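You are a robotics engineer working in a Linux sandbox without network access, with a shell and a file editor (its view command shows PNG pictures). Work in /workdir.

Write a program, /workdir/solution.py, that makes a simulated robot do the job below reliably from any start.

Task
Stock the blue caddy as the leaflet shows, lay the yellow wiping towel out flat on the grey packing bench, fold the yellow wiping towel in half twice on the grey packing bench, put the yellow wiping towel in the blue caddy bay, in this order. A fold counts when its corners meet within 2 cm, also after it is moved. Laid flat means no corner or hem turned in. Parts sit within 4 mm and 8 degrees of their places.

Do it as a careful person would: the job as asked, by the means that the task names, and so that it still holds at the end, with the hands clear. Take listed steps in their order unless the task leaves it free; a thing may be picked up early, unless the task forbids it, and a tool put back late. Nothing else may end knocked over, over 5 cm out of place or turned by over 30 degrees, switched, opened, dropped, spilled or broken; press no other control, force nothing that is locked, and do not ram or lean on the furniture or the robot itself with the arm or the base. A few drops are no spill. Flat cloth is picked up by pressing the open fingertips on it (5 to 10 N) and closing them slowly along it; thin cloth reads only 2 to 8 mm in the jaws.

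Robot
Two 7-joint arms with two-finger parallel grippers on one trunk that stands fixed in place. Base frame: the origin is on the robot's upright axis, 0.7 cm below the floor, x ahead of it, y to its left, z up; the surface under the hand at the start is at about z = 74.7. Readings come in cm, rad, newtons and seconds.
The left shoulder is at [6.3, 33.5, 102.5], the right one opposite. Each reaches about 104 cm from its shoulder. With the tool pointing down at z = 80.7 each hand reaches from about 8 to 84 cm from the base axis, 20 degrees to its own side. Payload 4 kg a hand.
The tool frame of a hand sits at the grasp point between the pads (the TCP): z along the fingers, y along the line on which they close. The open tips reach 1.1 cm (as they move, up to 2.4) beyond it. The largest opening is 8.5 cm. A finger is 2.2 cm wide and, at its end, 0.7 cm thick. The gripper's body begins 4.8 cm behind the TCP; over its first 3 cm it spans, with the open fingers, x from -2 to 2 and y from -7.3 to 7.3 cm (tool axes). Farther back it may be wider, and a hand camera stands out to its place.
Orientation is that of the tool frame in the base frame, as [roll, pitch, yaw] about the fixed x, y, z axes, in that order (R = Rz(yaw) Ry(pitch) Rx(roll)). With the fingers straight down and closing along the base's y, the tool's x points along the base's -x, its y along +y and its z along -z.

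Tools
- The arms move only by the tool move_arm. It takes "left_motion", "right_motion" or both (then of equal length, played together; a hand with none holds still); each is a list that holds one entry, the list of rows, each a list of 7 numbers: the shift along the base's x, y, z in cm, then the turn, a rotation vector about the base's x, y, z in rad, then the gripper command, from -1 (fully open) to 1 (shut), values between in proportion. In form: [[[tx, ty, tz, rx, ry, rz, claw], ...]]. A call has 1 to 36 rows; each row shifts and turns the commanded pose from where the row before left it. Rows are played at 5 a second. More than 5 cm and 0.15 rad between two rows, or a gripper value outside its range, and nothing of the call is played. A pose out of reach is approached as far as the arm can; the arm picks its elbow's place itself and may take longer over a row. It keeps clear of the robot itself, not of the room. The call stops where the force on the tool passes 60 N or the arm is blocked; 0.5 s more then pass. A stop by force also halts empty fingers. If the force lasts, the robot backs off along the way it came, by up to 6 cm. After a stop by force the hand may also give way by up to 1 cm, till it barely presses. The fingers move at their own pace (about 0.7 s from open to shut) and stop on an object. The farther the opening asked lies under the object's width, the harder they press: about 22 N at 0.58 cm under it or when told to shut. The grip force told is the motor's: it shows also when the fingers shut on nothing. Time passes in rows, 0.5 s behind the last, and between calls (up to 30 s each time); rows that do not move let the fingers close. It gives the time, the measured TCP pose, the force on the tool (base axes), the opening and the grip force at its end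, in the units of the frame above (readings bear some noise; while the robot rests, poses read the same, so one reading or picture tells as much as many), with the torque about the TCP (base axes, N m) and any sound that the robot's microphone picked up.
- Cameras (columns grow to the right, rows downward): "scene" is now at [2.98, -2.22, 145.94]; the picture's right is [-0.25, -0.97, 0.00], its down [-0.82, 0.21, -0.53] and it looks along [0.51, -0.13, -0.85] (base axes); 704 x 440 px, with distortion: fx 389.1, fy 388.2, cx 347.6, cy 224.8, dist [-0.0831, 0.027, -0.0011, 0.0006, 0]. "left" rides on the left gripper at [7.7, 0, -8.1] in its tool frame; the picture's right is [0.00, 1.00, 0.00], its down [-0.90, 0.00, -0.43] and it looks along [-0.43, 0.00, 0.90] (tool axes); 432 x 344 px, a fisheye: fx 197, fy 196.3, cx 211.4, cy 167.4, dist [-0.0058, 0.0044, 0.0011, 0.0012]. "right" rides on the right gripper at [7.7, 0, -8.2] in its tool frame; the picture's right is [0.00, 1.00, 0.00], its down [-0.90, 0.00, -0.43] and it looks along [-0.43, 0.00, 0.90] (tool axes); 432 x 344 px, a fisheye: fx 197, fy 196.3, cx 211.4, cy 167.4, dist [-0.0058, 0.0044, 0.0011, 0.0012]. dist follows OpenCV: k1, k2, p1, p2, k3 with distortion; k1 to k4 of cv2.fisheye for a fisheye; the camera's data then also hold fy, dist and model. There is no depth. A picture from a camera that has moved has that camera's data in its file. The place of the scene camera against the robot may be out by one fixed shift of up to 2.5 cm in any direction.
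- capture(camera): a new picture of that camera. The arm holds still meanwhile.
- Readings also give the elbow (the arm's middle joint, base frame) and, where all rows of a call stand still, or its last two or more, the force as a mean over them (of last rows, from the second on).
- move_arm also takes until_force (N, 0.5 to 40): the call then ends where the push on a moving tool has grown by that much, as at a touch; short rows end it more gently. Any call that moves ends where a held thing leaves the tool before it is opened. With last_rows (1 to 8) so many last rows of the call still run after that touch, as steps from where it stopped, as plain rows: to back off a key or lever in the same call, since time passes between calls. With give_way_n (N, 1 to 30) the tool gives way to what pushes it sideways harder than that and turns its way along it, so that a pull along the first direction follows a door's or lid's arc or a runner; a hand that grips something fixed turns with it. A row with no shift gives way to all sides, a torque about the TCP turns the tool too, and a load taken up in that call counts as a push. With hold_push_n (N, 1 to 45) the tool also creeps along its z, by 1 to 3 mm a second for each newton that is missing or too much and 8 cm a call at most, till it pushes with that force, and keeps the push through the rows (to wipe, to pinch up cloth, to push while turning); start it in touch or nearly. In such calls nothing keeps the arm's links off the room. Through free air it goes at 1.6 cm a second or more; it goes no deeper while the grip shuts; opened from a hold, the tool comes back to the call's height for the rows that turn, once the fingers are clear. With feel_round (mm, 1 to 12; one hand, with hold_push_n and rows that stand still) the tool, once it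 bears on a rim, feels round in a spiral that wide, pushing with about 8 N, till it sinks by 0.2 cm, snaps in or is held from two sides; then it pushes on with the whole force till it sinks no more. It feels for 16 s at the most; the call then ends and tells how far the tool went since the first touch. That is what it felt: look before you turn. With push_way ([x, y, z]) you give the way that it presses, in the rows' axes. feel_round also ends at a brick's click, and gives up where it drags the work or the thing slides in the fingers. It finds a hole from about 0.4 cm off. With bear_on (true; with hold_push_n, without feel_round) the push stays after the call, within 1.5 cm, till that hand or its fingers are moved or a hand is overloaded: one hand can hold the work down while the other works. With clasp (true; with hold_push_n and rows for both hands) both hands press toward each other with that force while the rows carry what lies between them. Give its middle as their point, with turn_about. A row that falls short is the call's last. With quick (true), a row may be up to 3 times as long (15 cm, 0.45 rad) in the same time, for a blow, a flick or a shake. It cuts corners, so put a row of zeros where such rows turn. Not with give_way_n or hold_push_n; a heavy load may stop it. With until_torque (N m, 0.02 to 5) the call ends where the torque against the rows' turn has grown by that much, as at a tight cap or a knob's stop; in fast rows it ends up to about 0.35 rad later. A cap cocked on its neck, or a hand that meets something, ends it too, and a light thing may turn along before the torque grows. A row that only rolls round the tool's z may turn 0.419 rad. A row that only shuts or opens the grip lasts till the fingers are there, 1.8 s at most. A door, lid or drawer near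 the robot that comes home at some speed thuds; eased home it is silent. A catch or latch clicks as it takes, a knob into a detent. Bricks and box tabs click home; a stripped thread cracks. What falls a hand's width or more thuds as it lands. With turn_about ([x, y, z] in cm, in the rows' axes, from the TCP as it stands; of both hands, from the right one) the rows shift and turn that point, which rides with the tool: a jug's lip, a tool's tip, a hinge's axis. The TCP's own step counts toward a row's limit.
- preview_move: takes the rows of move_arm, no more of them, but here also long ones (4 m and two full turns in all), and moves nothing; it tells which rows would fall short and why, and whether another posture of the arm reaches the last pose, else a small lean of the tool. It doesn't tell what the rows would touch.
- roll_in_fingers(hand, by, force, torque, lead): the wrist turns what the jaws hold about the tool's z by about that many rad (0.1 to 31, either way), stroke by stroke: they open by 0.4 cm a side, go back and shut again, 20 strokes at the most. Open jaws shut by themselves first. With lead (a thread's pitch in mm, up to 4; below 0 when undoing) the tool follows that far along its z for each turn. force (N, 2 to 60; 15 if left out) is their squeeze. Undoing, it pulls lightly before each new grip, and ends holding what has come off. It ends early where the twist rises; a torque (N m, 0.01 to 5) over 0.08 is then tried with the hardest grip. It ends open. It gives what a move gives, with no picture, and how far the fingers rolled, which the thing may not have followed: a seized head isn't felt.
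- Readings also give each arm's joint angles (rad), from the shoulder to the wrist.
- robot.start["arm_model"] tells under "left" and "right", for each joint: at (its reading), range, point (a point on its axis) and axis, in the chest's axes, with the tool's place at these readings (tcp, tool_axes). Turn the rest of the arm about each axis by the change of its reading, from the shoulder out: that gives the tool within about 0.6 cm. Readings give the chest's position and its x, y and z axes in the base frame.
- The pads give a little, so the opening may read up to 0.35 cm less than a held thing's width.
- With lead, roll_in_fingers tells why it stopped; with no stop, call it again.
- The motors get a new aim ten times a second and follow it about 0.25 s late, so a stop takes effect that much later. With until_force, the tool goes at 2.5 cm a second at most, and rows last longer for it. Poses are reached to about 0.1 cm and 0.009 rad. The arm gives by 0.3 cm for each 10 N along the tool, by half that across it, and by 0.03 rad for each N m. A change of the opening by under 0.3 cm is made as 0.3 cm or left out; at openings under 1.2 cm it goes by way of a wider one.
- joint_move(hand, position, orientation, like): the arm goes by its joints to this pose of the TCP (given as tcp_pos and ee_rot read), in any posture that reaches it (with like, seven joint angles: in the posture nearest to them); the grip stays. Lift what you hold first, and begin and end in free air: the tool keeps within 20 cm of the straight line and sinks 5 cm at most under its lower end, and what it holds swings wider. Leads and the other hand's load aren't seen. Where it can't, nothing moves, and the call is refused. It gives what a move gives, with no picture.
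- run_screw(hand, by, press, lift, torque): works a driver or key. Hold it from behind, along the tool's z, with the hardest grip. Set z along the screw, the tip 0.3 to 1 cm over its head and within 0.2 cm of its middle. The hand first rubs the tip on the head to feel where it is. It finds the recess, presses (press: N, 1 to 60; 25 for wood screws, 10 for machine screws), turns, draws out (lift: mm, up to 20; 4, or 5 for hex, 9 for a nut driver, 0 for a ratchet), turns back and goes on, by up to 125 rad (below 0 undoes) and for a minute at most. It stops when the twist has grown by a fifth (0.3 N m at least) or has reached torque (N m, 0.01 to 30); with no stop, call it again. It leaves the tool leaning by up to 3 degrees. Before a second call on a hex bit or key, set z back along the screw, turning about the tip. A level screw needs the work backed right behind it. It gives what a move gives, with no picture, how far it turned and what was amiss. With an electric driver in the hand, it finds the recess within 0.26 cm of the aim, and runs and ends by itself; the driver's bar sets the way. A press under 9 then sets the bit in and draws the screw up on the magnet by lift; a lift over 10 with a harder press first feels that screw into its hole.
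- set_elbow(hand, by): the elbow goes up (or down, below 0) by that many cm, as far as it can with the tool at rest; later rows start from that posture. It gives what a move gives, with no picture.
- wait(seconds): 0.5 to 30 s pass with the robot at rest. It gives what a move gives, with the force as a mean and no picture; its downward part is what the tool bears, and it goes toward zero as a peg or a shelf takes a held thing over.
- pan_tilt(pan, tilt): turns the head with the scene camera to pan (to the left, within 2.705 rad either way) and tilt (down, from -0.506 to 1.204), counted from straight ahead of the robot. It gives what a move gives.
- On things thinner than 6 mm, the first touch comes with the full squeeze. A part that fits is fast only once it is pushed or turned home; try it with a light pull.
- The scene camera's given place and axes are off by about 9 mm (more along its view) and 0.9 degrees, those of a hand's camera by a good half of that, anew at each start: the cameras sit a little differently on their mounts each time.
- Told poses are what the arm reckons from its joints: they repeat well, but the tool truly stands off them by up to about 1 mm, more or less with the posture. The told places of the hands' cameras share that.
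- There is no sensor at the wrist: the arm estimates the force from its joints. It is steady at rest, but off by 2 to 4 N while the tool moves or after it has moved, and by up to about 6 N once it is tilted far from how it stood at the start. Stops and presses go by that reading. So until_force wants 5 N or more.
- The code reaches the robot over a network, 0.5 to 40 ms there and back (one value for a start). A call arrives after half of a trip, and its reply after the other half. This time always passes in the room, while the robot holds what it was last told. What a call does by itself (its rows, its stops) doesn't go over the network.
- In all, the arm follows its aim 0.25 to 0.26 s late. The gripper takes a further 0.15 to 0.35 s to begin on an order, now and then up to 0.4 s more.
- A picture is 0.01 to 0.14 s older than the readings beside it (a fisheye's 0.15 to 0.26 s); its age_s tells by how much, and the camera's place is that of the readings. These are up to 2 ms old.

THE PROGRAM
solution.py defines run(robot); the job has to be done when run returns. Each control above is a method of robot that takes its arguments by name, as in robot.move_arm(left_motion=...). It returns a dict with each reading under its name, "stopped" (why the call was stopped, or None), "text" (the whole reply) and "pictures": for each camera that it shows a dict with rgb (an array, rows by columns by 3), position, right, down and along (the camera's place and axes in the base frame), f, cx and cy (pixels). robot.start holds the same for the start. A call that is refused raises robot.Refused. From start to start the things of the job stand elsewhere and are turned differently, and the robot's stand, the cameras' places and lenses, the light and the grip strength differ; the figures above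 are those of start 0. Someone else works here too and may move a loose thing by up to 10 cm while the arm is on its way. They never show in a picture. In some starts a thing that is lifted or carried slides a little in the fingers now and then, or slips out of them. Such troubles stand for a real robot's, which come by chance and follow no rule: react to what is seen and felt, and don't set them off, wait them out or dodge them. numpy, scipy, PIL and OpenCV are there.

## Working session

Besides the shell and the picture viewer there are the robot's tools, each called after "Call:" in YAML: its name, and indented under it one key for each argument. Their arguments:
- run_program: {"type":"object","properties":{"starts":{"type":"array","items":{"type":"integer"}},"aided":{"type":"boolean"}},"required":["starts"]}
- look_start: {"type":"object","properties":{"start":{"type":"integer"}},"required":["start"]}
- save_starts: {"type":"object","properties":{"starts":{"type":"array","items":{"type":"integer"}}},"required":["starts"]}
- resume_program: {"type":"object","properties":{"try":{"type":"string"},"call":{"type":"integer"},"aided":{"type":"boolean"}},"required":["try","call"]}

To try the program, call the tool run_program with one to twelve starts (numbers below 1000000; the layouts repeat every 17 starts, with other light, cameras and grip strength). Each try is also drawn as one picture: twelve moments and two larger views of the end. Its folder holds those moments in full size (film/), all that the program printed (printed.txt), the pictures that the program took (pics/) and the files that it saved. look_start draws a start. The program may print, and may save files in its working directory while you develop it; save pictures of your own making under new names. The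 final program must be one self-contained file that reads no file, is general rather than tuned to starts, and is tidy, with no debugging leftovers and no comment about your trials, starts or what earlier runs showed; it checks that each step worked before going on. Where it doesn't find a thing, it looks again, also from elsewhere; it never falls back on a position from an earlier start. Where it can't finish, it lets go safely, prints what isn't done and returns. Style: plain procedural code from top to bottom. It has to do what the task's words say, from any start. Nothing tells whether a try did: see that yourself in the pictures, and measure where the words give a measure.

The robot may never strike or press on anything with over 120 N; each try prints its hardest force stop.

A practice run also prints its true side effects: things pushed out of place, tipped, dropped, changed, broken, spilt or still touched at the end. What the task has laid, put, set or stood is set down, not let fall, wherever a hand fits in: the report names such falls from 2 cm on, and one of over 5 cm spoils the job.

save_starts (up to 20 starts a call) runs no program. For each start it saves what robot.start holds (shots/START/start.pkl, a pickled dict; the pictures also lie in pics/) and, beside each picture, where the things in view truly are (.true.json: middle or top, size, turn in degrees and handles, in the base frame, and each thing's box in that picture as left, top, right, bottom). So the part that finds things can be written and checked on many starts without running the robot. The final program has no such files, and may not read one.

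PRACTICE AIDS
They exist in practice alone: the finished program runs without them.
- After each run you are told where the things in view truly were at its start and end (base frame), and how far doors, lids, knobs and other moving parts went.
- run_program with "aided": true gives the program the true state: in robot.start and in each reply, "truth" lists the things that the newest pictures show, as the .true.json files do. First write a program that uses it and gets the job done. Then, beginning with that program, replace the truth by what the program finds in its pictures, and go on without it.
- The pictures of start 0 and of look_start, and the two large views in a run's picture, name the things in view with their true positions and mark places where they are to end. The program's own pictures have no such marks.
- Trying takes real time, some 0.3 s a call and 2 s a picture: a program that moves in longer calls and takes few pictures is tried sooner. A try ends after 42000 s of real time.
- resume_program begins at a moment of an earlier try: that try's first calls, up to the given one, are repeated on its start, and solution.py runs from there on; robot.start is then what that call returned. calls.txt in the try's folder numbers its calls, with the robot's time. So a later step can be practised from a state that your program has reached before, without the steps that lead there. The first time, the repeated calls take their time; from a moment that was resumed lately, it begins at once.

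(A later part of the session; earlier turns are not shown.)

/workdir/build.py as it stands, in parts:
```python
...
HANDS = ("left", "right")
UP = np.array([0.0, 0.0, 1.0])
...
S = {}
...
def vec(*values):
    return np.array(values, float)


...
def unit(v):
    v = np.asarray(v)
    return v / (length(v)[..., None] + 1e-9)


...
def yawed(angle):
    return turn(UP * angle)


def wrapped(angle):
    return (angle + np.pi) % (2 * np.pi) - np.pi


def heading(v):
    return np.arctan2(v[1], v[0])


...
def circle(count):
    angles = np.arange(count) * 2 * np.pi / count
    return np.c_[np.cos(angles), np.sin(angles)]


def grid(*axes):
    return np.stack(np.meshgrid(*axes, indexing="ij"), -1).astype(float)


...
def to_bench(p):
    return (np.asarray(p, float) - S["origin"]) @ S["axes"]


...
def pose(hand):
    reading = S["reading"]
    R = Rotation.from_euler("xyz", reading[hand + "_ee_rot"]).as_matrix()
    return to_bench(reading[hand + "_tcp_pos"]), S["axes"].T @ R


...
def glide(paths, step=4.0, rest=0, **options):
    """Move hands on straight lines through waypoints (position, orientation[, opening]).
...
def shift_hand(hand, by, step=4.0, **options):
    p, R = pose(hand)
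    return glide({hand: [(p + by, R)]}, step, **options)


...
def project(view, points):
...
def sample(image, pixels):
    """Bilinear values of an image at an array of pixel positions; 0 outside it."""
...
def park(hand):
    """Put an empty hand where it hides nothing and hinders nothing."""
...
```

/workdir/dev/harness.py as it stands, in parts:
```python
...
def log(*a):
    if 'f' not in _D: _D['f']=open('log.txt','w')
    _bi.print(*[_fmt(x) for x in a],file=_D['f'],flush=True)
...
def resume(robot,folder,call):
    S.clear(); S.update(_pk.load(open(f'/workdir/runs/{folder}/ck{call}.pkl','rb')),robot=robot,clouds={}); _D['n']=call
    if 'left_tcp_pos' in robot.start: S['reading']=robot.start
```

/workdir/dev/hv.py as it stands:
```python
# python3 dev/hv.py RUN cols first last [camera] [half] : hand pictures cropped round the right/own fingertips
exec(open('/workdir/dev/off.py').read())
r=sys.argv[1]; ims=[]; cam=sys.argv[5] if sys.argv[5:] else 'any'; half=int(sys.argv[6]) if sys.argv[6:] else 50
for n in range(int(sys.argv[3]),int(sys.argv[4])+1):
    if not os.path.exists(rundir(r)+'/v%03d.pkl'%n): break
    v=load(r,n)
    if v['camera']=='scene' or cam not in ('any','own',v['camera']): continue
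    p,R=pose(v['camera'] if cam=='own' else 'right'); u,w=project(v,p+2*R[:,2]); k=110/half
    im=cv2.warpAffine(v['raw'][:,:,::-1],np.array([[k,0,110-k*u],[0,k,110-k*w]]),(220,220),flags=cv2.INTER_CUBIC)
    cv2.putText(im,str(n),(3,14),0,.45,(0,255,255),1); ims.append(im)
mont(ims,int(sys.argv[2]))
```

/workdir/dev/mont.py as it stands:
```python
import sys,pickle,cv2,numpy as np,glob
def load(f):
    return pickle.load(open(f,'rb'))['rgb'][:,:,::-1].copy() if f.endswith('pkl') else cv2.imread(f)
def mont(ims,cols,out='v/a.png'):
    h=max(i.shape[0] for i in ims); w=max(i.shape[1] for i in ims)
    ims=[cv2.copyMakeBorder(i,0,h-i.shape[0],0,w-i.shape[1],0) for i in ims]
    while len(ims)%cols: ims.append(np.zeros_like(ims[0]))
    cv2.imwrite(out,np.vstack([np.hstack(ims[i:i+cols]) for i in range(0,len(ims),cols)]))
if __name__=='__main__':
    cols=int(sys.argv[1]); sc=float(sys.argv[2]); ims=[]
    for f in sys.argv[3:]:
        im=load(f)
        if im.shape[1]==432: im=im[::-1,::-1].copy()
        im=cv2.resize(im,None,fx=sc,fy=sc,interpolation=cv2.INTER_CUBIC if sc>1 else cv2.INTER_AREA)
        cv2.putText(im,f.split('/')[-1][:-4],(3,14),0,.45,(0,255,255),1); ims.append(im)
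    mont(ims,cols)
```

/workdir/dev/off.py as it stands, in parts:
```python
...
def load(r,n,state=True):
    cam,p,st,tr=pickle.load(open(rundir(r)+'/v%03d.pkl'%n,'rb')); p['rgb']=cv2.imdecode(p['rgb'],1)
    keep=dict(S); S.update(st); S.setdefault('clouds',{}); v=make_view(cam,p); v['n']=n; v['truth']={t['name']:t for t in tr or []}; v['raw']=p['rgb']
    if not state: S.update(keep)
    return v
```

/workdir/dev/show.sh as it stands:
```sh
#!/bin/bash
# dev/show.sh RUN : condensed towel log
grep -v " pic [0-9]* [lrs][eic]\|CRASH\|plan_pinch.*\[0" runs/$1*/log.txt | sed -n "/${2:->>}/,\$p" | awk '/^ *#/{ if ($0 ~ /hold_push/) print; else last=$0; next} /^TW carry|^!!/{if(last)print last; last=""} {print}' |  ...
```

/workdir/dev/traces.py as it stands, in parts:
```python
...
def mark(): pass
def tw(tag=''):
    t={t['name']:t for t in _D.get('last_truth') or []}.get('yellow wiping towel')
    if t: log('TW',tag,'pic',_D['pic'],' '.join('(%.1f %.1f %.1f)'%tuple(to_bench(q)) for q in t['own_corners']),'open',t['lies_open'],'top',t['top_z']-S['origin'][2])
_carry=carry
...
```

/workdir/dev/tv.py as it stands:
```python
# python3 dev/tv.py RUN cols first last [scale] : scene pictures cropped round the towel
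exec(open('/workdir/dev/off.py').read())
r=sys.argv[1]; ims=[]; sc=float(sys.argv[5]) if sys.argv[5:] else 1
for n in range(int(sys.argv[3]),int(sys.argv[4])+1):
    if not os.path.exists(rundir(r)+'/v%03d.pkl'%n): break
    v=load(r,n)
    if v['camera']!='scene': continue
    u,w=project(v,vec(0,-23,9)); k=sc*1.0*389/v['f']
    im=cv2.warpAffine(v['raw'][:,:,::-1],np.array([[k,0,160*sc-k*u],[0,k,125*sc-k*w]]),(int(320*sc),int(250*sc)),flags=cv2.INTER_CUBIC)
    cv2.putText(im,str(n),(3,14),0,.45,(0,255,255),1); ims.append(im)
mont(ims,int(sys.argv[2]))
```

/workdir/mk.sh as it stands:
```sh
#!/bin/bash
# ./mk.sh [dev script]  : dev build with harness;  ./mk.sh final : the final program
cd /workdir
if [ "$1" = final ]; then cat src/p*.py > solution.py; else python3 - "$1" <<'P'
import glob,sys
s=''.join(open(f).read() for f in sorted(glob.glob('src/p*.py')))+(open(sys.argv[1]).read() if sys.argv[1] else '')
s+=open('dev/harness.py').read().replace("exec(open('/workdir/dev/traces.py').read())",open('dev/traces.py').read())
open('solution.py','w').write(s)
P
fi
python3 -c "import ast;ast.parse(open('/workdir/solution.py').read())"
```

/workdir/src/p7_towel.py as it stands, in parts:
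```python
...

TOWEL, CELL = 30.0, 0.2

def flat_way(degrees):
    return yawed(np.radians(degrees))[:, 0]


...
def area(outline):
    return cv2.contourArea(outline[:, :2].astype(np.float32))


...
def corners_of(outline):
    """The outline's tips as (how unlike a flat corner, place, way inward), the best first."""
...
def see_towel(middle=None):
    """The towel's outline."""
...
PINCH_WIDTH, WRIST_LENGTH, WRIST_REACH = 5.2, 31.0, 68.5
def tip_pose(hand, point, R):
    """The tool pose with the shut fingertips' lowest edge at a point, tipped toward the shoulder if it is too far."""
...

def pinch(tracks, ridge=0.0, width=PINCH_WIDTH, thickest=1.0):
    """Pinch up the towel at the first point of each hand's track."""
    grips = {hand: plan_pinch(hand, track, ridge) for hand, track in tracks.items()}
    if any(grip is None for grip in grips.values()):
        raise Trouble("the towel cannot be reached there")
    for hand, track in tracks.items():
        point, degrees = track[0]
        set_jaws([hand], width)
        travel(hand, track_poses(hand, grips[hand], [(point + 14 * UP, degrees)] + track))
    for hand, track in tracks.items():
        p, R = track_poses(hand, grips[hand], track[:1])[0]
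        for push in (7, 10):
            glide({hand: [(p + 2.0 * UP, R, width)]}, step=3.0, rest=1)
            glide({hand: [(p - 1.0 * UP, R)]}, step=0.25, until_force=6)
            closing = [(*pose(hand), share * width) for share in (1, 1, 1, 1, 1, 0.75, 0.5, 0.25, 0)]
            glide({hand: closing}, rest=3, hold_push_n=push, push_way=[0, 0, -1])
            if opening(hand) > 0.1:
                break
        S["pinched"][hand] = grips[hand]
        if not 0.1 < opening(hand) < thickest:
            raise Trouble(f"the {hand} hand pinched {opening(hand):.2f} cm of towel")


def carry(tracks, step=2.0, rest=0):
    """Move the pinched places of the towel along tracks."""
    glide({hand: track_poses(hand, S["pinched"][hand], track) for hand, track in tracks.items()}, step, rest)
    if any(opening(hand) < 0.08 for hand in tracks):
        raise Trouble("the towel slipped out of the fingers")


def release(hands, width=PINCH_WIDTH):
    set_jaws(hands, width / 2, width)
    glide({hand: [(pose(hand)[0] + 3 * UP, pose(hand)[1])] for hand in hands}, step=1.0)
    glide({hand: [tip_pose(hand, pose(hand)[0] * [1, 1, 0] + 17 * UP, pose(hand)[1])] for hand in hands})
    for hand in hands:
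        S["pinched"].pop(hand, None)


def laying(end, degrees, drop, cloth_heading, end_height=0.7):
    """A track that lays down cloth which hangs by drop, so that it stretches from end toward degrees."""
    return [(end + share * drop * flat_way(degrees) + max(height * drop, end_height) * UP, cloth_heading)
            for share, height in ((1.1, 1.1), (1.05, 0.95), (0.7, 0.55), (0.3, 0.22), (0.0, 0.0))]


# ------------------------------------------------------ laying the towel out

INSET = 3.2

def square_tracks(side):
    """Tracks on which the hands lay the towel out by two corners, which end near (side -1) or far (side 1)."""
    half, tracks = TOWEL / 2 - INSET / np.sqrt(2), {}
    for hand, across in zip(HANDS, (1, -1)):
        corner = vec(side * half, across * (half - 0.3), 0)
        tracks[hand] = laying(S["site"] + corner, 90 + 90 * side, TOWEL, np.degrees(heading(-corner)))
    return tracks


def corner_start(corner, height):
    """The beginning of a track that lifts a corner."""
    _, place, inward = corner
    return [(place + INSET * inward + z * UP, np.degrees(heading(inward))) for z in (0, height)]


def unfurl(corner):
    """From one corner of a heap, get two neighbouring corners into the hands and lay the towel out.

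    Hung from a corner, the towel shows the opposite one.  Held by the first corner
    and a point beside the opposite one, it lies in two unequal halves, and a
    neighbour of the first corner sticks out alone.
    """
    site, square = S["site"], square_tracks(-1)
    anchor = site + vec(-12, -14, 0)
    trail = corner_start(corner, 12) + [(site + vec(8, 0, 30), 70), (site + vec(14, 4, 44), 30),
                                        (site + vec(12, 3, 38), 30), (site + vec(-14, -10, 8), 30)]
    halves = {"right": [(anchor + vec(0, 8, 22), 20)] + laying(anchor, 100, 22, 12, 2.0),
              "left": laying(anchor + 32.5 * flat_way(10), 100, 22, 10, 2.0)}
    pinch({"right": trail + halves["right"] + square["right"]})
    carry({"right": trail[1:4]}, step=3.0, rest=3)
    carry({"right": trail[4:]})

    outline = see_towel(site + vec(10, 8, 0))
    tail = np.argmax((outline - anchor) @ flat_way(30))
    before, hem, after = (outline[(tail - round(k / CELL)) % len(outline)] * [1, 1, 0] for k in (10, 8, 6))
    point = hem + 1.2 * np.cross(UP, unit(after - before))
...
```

```bash
cd /workdir && dev/show.sh 017; python3 dev/tv.py 017 4 1 40
```

```text
>> unfurl at call 31
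#36 t72 r [ 9.45 -34.4 2.72] R(-85,-0,0) F [-2 0 6] w 0.48 {hold_push_n:7}
#38 t78 r [ 10.9 -24.71 46.17] R(-150,-25,0) F [ 0 0 -3] w 0.45 
TW carry pic 2 (11.7 -23.4 15.4) (16.1 -21.2 0.9) (6.9 -23.0 15.8) (8.6 -25.7 44.2) open 0.14 top 45.03
#40 t85 r [-16.94 -38.72 10.37] R(-150,-0,0) F [2 0 0] w 0.45 
TW carry pic 3 (3.5 -30.3 0.8) (15.9 -19.1 0.3) (-0.4 -28.5 0.2) (-19.9 -40.2 9.4) open 0.49 top 9.43
TW see pic 5 (3.5 -30.3 0.8) (15.9 -19.1 0.3) (-0.4 -28.5 0.2) (-19.8 -40.1 9.4) open 0.49 top 9.43
#50 t112 l [ 15.96 -27.45 2.87] R(-0,16,-0) F [-2 1 7] w 0.51 {hold_push_n:7}
#52 t118 l [ 13.12 -13.28 26.25] R(-20,16,0) F [-4 -1 1] w 0.51 r [-19.12 -18.79 26.48] R(-168,-0,0) F [ 0 -1 -1] w 0.45 
TW carry pic 7 (-3.0 -19.2 0.3) (16.8 -9.4 20.0) (1.5 -13.6 4.0) (-22.4 -19.4 25.3) open 0.24 top 25.33
#54 t123 l [ 17.23 -36.96 4.62] R(-20,23,-2) F [-3 2 0] w 0.51 r [-14.93 -42.8 4.38] R(-168,-0,-0) F [0 2 0] w 0.45 
TW carry pic 8 (-3.2 -19.1 0.3) (21.4 -32.6 0.3) (3.6 -21.2 0.3) (-18.3 -43.4 3.2) open 0.51 top 3.63
TW see pic 10 (-3.2 -19.1 0.3) (21.4 -32.6 0.3) (3.6 -21.2 0.3) (-18.3 -43.3 3.2) open 0.51 top 3.93
#67 t155 l [ -2.81 -20.32 2.82] R(-264,-0,-0) F [-2 -1 7] w 0.63 {hold_push_n:7}
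#69 t163 l [ 17.23 -16.59 35.38] R(-223,-19,-7) F [-3 1 -1] w 0.45 r [ 17.55 -40.42 35.55] R(-137,-12,7) F [-2 0 -2] w 0.45 
TW carry pic 12 (16.7 -15.8 32.9) (17.8 -12.6 9.0) (16.5 -40.7 3.9) (15.2 -42.6 33.7) open 0.19 top 34.93
#71 t170 l [-15.6 -16.25 3.16] R(-224,0,-0) F [-1 0 2] w 0.45 r [-15.64 -41.1 3.13] R(-135,-0,0) F [2 0 2] w 0.45 
TW carry pic 13 (-16.9 -15.2 1.0) (2.5 -14.4 0.3) (13.8 -42.2 0.3) (-18.3 -43.4 1.8) open 0.74 top 3.03
= unfurl -> None [1.7s]
TW see pic 15 (-18.2 -13.6 0.3) (2.5 -14.4 0.3) (13.8 -42.2 0.3) (-18.4 -44.1 0.4) open 0.79 top 2.93
870.78 ((3.45 [ 13.62 -42.17 0. ] [-0.76 0.65 0. ]) (13.10 [-18.29 -44.11 0. ] [0.73 0.68 0. ]) (14.73 [ 2.65 -14.8 0. ] [ 0.22 -0.98 0. ]) (22.43 [-19.21 -14.01 0. ] [ 0
>> mark at call 81
= mark -> None [0.0s]
```

View /workdir/v/a.png

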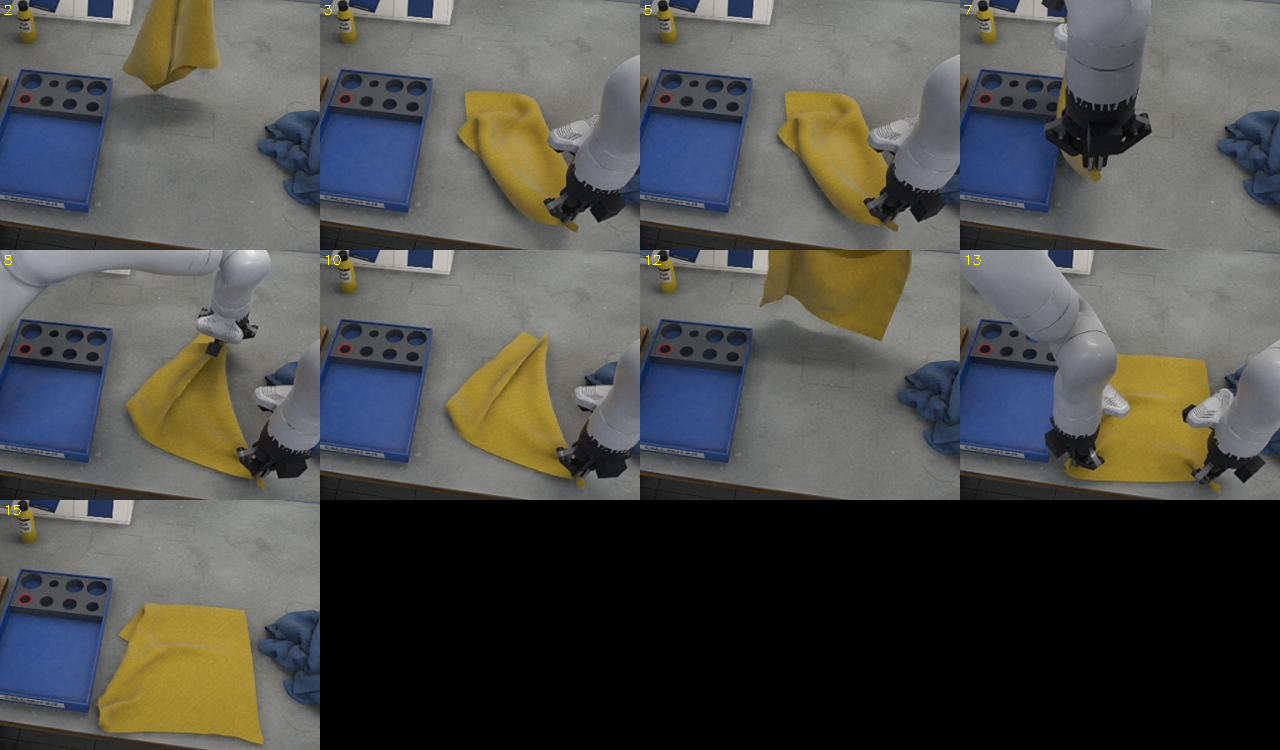

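```bash
cd /workdir && python3 - <<'P'
f='src/p7_towel.py'; s=open(f).read()
s=s.replace("TOWEL, CELL = 30.0, 0.2","TOWEL, CELL = 32.0, 0.2")
a=s.index("def laying("); b=s.index("# ------------------------------------------------------ laying the towel out")
s=s[:a]+'''def laying(end, degrees, drop, drag, cloth_heading, end_height=0.7):
    """A track that lays down cloth which hangs by drop, and drags it, so that it stretches from end toward degrees."""
    return [(end + share * (drop + drag) * flat_way(degrees) + max(height * drop, end_height) * UP, cloth_heading)
            for share, height in ((1.05, 1.1), (1.0, 0.95), (0.65, 0.5), (0.3, 0.17), (0.0, 0.0))]


'''+s[b:]
s=s.replace('''def square_tracks(side):''','''def square_tracks(side, drag):''').replace("90 + 90 * side, TOWEL, np","90 + 90 * side, TOWEL - 2, drag, np")
s=s.replace("square_tracks(-1)","square_tracks(-1, 5)").replace("100, 22, 12, 2.0","100, 22, 1, 12, 2.0").replace("100, 22, 10, 2.0","100, 22, 1, 10, 2.0")
s+='''def spread(corners, side, drag):
    """Lift the towel by two neighbouring corners and lay it out."""
    square = square_tracks(side, drag)
    tracks = {hand: corner_start(corner, 14) for hand, corner in zip(HANDS, corners)}
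    across = corners[0][1] - corners[1][1]
    twist = wrapped(np.pi / 2 - heading(across))
    for hand, sign in zip(HANDS, (1, -1)):
        for share, height in ((0.1, 0.9), (0.55, 1.05)):
            offset = sign * (TOWEL / 2 - INSET) * yawed(share * twist) @ unit(across)
            tracks[hand].append((S["site"] + offset + height * TOWEL * UP, tracks[hand][0][1] + np.degrees(share * twist)))
        tracks[hand] += square[hand]
    pinch(tracks)
    carry({hand: tracks[hand][1:5] for hand in HANDS}, rest=4)
    carry({hand: tracks[hand][5:] for hand in HANDS})
    release(HANDS)


'''
open(f,'w').write(s)
P
cat > dev/d4.py <<'P'

def dev_run(robot):
    resume(robot,'017_start16',81); c=corners_of(see_towel()); spread((c[1],c[0]),-1,12); park('right'); o=see_towel(); log(area(o),corners_of(o)); mark()
P
./mk.sh dev/d4.py; tail -2 runs/017_start16/calls.txt
```

```text
80 183.9 s move_arm
81 184.0 s capture
```

Call:
resume_program:
  try: "017_start16"
  call: 81
  aided: true

```text
start 16: the program ran to its end; ended at 259 s after 31 calls; force stops 0; side effects: none; picture: runs/018_start16/film.png
truly, at the start (base frame, cm): soda wash bottle middle [81.4, 35.7, 79.7], turned -110.0 degrees; top-up water bottle middle [61.7, 39.7, 81.2], turned -89.0 degrees; terminal grease tub middle [53.6, 47.2, 77.2], turned -89.0 degrees; bulb hydrometer middle [53.7, 39.6, 81.7], turned -89.0 degrees; spare fuse tube middle [31.7, 38.8, 77.3], turned 103.0 degrees; plus post adapter middle [45.7, 39.5, 76.9], turned -89.0 degrees; minus post adapter middle [35.4, 51.6, 76.4], turned 9.0 degrees; terminal brush middle [62.2, 46.8, 78.8], turned 139.0 degrees; yellow wiping towel middle [51.3, -4.2, 75.9], its own corners [[49.7, -8.0, 74.3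], [41.2, -3.1, 74.3], [47.7, 4.4, 76.2], [60.5, -15.9, 74.3]], 30% lying open; grey packing bench top [70.4, -15.1, 74.0], turned -89.0 degrees; blue caddy bay top [45.0, 21.8, 74.5], turned -89.0 degrees; supplies stand middle [49.7, 43.3, 74.9], turned -89.0 degrees; blue call-out caddy middle [50.5, 21.8, 75.8], turned -89.0 degrees; blue work t-shirt middle [52.3, -36.6, 78.1], its own corners (two of the hem, then the upper outer ends) [[56.5, -23.0, 74.1], [54.2, -36.6, 74.1], [44.6, -28.1, 74.2], [60.1, -29.6, 74.1]], the middle of its top edge [51.7, -50.6, 74.9], 13% lying open
truly, at the end (base frame, cm): soda wash bottle middle [81.4, 35.7, 79.7], turned -110.0 degrees; top-up water bottle middle [61.7, 39.7, 81.2], turned -89.0 degrees; terminal grease tub middle [53.6, 47.2, 77.2], turned -89.0 degrees; bulb hydrometer middle [53.7, 39.6, 81.7], turned -89.0 degrees; spare fuse tube middle [31.7, 38.8, 77.3], turned 103.0 degrees; plus post adapter middle [45.7, 39.5, 76.9], turned -89.0 degrees; minus post adapter middle [35.4, 51.6, 76.4], turned 9.0 degrees; terminal brush middle [62.2, 46.8, 78.8], turned 139.0 degrees; yellow wiping towel middle [48.6, -6.4, 74.4], its own corners [[63.3, 10.6, 74.3], [64.2, -23.0, 74.3], [31.8, -22.3, 74.8], [31.8, 8.8, 75.8]], 91% lying open; grey packing bench top [70.4, -15.1, 74.0], turned -89.0 degrees; blue caddy bay top [45.0, 21.8, 74.5], turned -89.0 degrees; blue work t-shirt middle [52.3, -36.6, 78.1], its own corners (two of the hem, then the upper outer ends) [[56.4, -23.0, 74.1], [54.2, -36.6, 74.1], [44.6, -28.1, 74.2], [60.1, -29.6, 74.1]], the middle of its top edge [51.7, -50.6, 74.9], 13% lying open; supplies stand middle [49.7, 43.3, 74.9], turned -89.0 degrees; blue call-out caddy middle [50.5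, 21.8, 75.8], turned -89.0 degrees
```

```bash
cd /workdir && dev/show.sh 018 TW 260; python3 dev/tv.py 018 4 1 40
```

```text
TW see pic 2 (-18.2 -13.6 0.3) (2.5 -14.4 0.3) (13.8 -42.2 0.3) (-18.4 -44.1 0.4) open 0.79 top 2.93
#92 t213 l [-15.7 -41.75 2.68] R(-136,-8,-0) F [-2 2 7] w 0.45 {hold_push_n:7}
#95 t224 r [ 11.45 -40.2 2.71] R(-42,-0,0) F [-2 1 7] w 0.45 {hold_push_n:7}
#99 t237 l [ 26.9 -15.39 35.58] R(-222,-31,-10) F [-3 0 0] w 0.45 r [ 27.02 -41.6 35.12] R(-139,-25,16) F [-2 0 -3] w 0.45 
TW carry pic 5 (28.0 -11.9 6.4) (31.8 -43.3 5.9) (26.2 -43.4 31.9) (25.6 -13.1 34.1) open 0.17 top 34.73
#102 t245 l [-16.31 -15.55 3.23] R(-224,-8,0) F [-2 -2 -1] w 0.45 r [-16.58 -42.09 3.12] R(-136,-0,-0) F [1 2 0] w 0.45 
TW carry pic 6 (12.7 -11.4 0.3) (13.2 -45.0 0.3) (-18.9 -44.0 0.9) (-18.1 -13.1 2.6) open 0.87 top 2.83
TW see pic 8 (12.7 -11.4 0.3) (13.1 -45.0 0.3) (-19.3 -43.8 0.8) (-18.8 -12.7 1.8) open 0.91 top 2.03
1010.95 ((6.06 [ 13.02 -45.35 0. ] [-0.61 0.79 0. ]) (6.86 [ 12.6 -11.8 0. ] [-0.64 -0.77 0. ]) (15.91 [-18.13 -12.8 0. ] [ 0.65 -0.76 0. ]) (26.13 [-19.11 -44.29 0. ] [0.68 0.73 0. ]))
>> mark at call 112
= mark -> None [0.0s]
```

View /workdir/v/a.png

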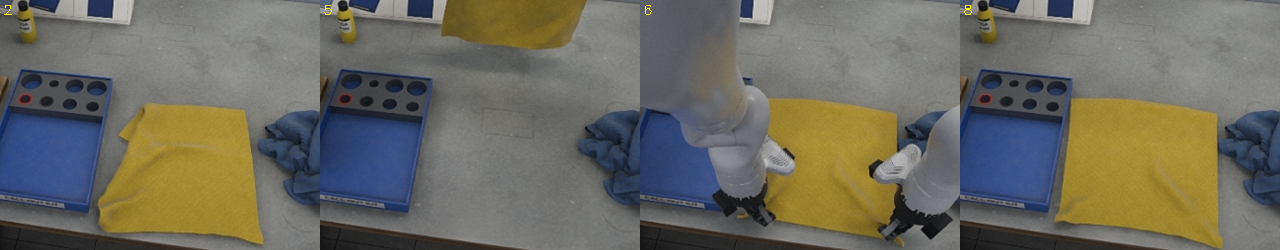

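```bash
cd /workdir && python3 - <<'P'
f='src/p7_towel.py'; s=open(f).read()
s=s.replace("TOWEL, CELL = 32.0, 0.2","TOWEL, CELL = 33.0, 0.2")
a=s.index("def release("); b=s.index("def laying(")
s=s[:a]+'''def release(hands, width=PINCH_WIDTH):
    """Undo the pinches: the fingers bear on the cloth while they open, and so smooth out the ridge."""
    for hand in hands:
        bear_down(hand, 4, np.linspace(0, width + 1, 6))
    glide({hand: [(pose(hand)[0] + 3 * UP, pose(hand)[1])] for hand in hands}, step=1.0)
    glide({hand: [tip_pose(hand, pose(hand)[0] * [1, 1, 0] + 17 * UP, pose(hand)[1])] for hand in hands})
    for hand in hands:
        S["pinched"].pop(hand, None)


'''+s[b:]
s=s.replace('''            glide({hand: [(p - 1.0 * UP, R)]}, step=0.25, until_force=6)
            closing = [(*pose(hand), share * width) for share in (1, 1, 1, 1, 1, 0.75, 0.5, 0.25, 0)]
            glide({hand: closing}, rest=3, hold_push_n=push, push_way=[0, 0, -1])
''','''            bear_down(hand, push, np.linspace(width, 0, 5))
''')
s=s.replace('''def pinch(tracks''','''def bear_down(hand, push, widths):
    """Lower the fingertips till they touch, and keep up a push while the jaws go through some widths."""
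    shift_hand(hand, -UP * pose(hand)[0][2], step=0.25, until_force=6)
    rows = [(*pose(hand), width) for width in [widths[0]] * 3 + list(widths)]
    glide({hand: rows}, rest=3, hold_push_n=push, push_way=[0, 0, -1])


def pinch(tracks''')
open(f,'w').write(s)
P
cat > dev/d4.py <<'P'

def dev_run(robot):
    resume(robot,'018_start16',112); S['site']=vec(-1.9,-29,0); c=corners_of(see_towel()); spread((c[1],c[0]),1,6); park('right'); o=see_towel(); log(area(o),corners_of(o)); mark()
P
./mk.sh dev/d4.py; tail -2 runs/018_start16/calls.txt
```

```text
111 259.2 s move_arm
112 259.2 s capture
```

Call:
resume_program:
  try: "018_start16"
  call: 112
  aided: true

```text
start 16: the program ran to its end; ended at 274 s after 10 calls; force stops 0; side effects: none; picture: runs/019_start16/film.png
truly, at the start (base frame, cm): soda wash bottle middle [81.4, 35.7, 79.7], turned -110.0 degrees; top-up water bottle middle [61.7, 39.7, 81.2], turned -89.0 degrees; terminal grease tub middle [53.6, 47.2, 77.2], turned -89.0 degrees; bulb hydrometer middle [53.7, 39.6, 81.7], turned -89.0 degrees; spare fuse tube middle [31.7, 38.8, 77.3], turned 103.0 degrees; plus post adapter middle [45.7, 39.5, 76.9], turned -89.0 degrees; minus post adapter middle [35.4, 51.6, 76.4], turned 9.0 degrees; terminal brush middle [62.2, 46.8, 78.8], turned 139.0 degrees; yellow wiping towel middle [51.3, -4.2, 75.9], its own corners [[49.7, -8.0, 74.3], [41.2, -3.1, 74.3], [47.7, 4.4, 76.2], [60.5, -15.9, 74.3]], 30% lying open; grey packing bench top [70.4, -15.1, 74.0], turned -89.0 degrees; blue caddy bay top [45.0, 21.8, 74.5], turned -89.0 degrees; supplies stand middle [49.7, 43.3, 74.9], turned -89.0 degrees; blue call-out caddy middle [50.5, 21.8, 75.8], turned -89.0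 degrees; blue work t-shirt middle [52.3, -36.6, 78.1], its own corners (two of the hem, then the upper outer ends) [[56.5, -23.0, 74.1], [54.2, -36.6, 74.1], [44.6, -28.1, 74.2], [60.1, -29.6, 74.1]], the middle of its top edge [51.7, -50.6, 74.9], 13% lying open
truly, at the end (base frame, cm): spare fuse tube middle [31.7, 38.8, 77.3], turned 103.0 degrees; minus post adapter middle [35.4, 51.6, 76.4], turned 9.0 degrees; terminal brush middle [62.2, 46.8, 78.8], turned 139.0 degrees; yellow wiping towel middle [48.6, -6.4, 74.4], its own corners [[63.3, 10.6, 74.3], [64.2, -23.0, 74.3], [31.8, -22.3, 74.8], [31.8, 8.8, 75.8]], 91% lying open; grey packing bench top [70.4, -15.1, 74.0], turned -89.0 degrees; blue caddy bay top [45.0, 21.8, 74.5], turned -89.0 degrees; blue work t-shirt middle [52.3, -36.6, 78.1], its own corners (two of the hem, then the upper outer ends) [[56.4, -23.0, 74.1], [54.2, -36.6, 74.1], [44.6, -28.1, 74.2], [60.1, -29.6, 74.1]], the middle of its top edge [51.7, -50.6, 74.9], 13% lying open
CRASH Trouble('joint_move was refused: it found no way there; nothing moved')
```

```bash
cd /workdir && dev/show.sh 019 TW 260; python3 dev/tv.py 019 4 1 40
```

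```text
TW see pic 2 (12.7 -11.4 0.3) (13.1 -45.0 0.3) (-19.3 -43.8 0.8) (-18.8 -12.7 1.8) open 0.91 top 2.03
#119 t274 r [ -3.38 -63.79 33.87] R(-191,0,-0) F [ 0 1 -1] w 5.25 
!! REFUSED 120 joint_move it found no way there; nothing moved
```

View /workdir/v/a.png

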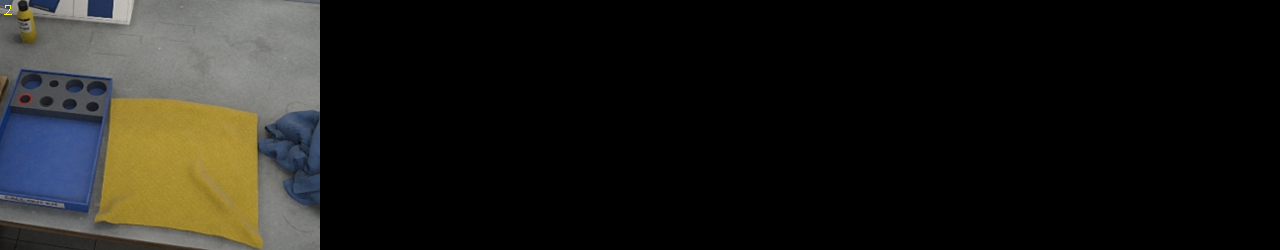

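```bash
cd /workdir && grep -v CRASH runs/019*/log.txt | tail -7 | cut -c1-200
```

```text
= plan_pinch right -> R(-135,8,0) [0.5s]
#117 move_ t267 l [-6. 10.02 29.98] R(-210,0,0) F [-2 2 2] w 5.25 q3 1.15 ey 1.79 
#118 move_ t273 l [ 11. -42.78 16.53] R(-26,24,-0) F [-3 2 0] w 5.25 q3 0.20 ey -15.57 
#119 move_ t274 r [ -3.38 -63.79 33.87] R(-191,0,-0) F [ 0 1 -1] w 5.25 q3 -0.01 ey -57.54 
!! REFUSED 120 joint_move it found no way there; nothing moved
#121 pic 3 left
#122 pic 4 right
```

```bash
cd /workdir && cat > dev/d4.py <<'P'

def dev_run(robot):
    resume(robot,'018_start16',112); S['site']=vec(-1.9,-29,0); c=sorted(corners_of(see_towel())[:2],key=lambda c:-c[1][1]); spread(c,1,6); park('right'); o=see_towel(); log(area(o),corners_of(o)); mark()
P
./mk.sh dev/d4.py
```

```text
(no output)
```

Call:
resume_program:
  try: "018_start16"
  call: 112
  aided: true

```text
start 16: the program ran to its end; ended at 346 s after 34 calls; force stops 0; side effects: none; picture: runs/020_start16/film.png
truly, at the start (base frame, cm): soda wash bottle middle [81.4, 35.7, 79.7], turned -110.0 degrees; top-up water bottle middle [61.7, 39.7, 81.2], turned -89.0 degrees; terminal grease tub middle [53.6, 47.2, 77.2], turned -89.0 degrees; bulb hydrometer middle [53.7, 39.6, 81.7], turned -89.0 degrees; spare fuse tube middle [31.7, 38.8, 77.3], turned 103.0 degrees; plus post adapter middle [45.7, 39.5, 76.9], turned -89.0 degrees; minus post adapter middle [35.4, 51.6, 76.4], turned 9.0 degrees; terminal brush middle [62.2, 46.8, 78.8], turned 139.0 degrees; yellow wiping towel middle [51.3, -4.2, 75.9], its own corners [[49.7, -8.0, 74.3], [41.2, -3.1, 74.3], [47.7, 4.4, 76.2], [60.5, -15.9, 74.3]], 30% lying open; grey packing bench top [70.4, -15.1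, 74.0], turned -89.0 degrees; blue caddy bay top [45.0, 21.8, 74.5], turned -89.0 degrees; supplies stand middle [49.7, 43.3, 74.9], turned -89.0 degrees; blue call-out caddy middle [50.5, 21.8, 75.8], turned -89.0 degrees; blue work t-shirt middle [52.3, -36.6, 78.1], its own corners (two of the hem, then the upper outer ends) [[56.5, -23.0, 74.1], [54.2, -36.6, 74.1], [44.6, -28.1, 74.2], [60.1, -29.6, 74.1]], the middle of its top edge [51.7, -50.6, 74.9], 13% lying open
truly, at the end (base frame, cm): soda wash bottle middle [81.4, 35.7, 79.7], turned -110.0 degrees; top-up water bottle middle [61.7, 39.7, 81.2], turned -89.0 degrees; terminal grease tub middle [53.6, 47.2, 77.2], turned -89.0 degrees; bulb hydrometer middle [53.7, 39.6, 81.7], turned -89.0 degrees; spare fuse tube middle [31.7, 38.8, 77.3], turned 103.0 degrees; plus post adapter middle [45.7, 39.5, 76.9], turned -89.0 degrees; minus post adapter middle [35.4, 51.6, 76.4], turned 9.0 degrees; terminal brush middle [62.2, 46.8, 78.8], turned 139.0 degrees; yellow wiping towel middle [49.6, -7.0, 74.4], its own corners [[65.4, 10.1, 74.3], [61.9, -23.0, 74.3], [34.5, -24.3, 74.3], [33.8, 9.5, 74.3]], 93% lying open; grey packing bench top [70.4, -15.1, 74.0], turned -89.0 degrees; blue caddy bay top [45.0, 21.8, 74.5], turned -89.0 degrees; blue work t-shirt middle [52.3, -36.6, 78.1], its own corners (two of the hem, then the upper outer ends) [[55.9, -23.2, 74.3], [54.2, -36.6, 74.1], [44.6, -28.1, 74.2], [60.1, -29.6, 74.1]], the middle of its top edge [51.7, -50.6, 74.9], 13% lying open; supplies stand middle [49.7, 43.3, 74.9], turned -89.0 degrees; blue call-out caddy middle [50.5, 21.8, 75.8], turned -89.0 degrees
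```

```bash
cd /workdir && dev/show.sh 020 TW 260; python3 dev/tv.py 020 4 1 40
```

```text
TW see pic 2 (12.7 -11.4 0.3) (13.1 -45.0 0.3) (-19.3 -43.8 0.8) (-18.8 -12.7 1.8) open 0.91 top 2.03
#123 t286 l [ 10.36 -14.72 2.84] R(65,-8,-0) F [-2 1 7] w 0.45 {hold_push_n:7}
#126 t300 r [ 11.29 -42.5 2.72] R(-55,-0,1) F [1 2 6] w 0.48 {hold_push_n:7}
#130 t311 l [-26.66 -15.48 36.53] R(59,-8,0) F [-1 -1 0] w 0.45 r [-26.83 -43.22 36.06] R(-45,0,-1) F [ 3 2 -1] w 0.45 
TW carry pic 5 (-24.0 -12.7 35.7) (-25.2 -44.6 32.2) (-25.9 -43.7 4.9) (-28.4 -11.0 6.4) open 0.14 top 35.93
#133 t319 l [ 12.09 -15.35 3.16] R(59,-8,0) F [-3 -2 2] w 0.45 r [ 12.33 -42.95 3.22] R(-44,0,-0) F [-3 2 2] w 0.45 
TW carry pic 6 (14.8 -12.6 2.3) (11.9 -44.4 0.2) (-16.6 -45.9 0.3) (-16.8 -12.1 0.3) open 0.87 top 2.53
#136 t325 l [ 12.15 -15.33 2.26] R(59,-8,0) F [-2 3 4] w 6.21 {hold_push_n:4}
#138 t331 r [ 12.31 -42.93 2.19] R(-44,0,-0) F [1 1 2] w 6.24 {hold_push_n:4}
TW see pic 8 (14.8 -11.9 0.3) (10.8 -45.0 0.3) (-16.6 -45.9 0.3) (-16.8 -12.1 0.3) open 0.93 top 2.33
1028.65 ((2.81 [ 14.55 -12.37 0. ] [-0.7 -0.72 0. ]) (2.86 [-16.46 -45.68 0. ] [0.65 0.76 0. ]) (6.07 [-16.54 -12.34 0. ] [ 0.66 -0.75 0. ]) (25.03 [ 12.82 -46.18 0. ] [-0.63 0.77 0. ]))
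>> mark at call 146
= mark -> None [0.0s]
```

View /workdir/v/a.png

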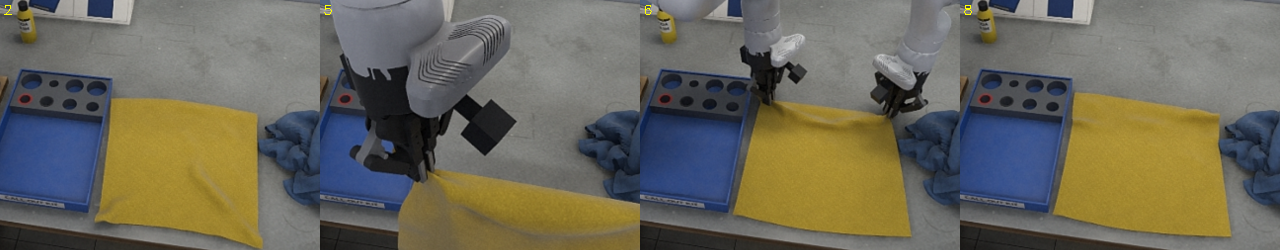

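```bash
cd /workdir && cat > dev/ov.py <<'P'
# python3 dev/ov.py cols scale RUN:n ... : pictures rectified onto the bench (x up, y left), true corners marked
exec(open('/workdir/dev/off.py').read())
ims=[]; k=float(sys.argv[2]); box=eval(os.environ.get('BOX','(-23,20,-51,-7)'))
for a in sys.argv[3:]:
    r,ns=a.split(':')
    for n in ns.split(','):
        v=load(r,int(n)); g=grid(np.arange(box[1],box[0],-1/k),np.arange(box[3],box[2],-1/k),[float(os.environ.get('Z',.5))])[:,:,0]
        im=np.ascontiguousarray(sample(np.clip(v['rgb'][:,:,::-1]*170,0,255).astype('u1'),project(v,g)))
        t=v['truth'].get('yellow wiping towel')
        for q in t['own_corners'] if t else []:
            q=to_bench(q); cv2.circle(im,(int((box[3]-q[1])*k),int((box[1]-q[0])*k)),2,(255,0,255),-1)
        cv2.putText(im,a[:-len(ns)]+n,(3,14),0,.45,(0,0,255),1); ims.append(im)
mont(ims,int(sys.argv[1]))
P
python3 dev/hv.py 020 4 3 4 own 70 && cp v/a.png v/b.png && python3 dev/ov.py 2 10 020:1,7 && python3 -c "
import cv2,numpy as np
a=cv2.imread('v/a.png');b=cv2.imread('v/b.png');b=np.vstack([b[:,:220],b[:,220:440]])[:a.shape[0]]
cv2.imwrite('v/a.png',np.hstack([a[:b.shape[0]],b]))"
```

```text
(no output)
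```

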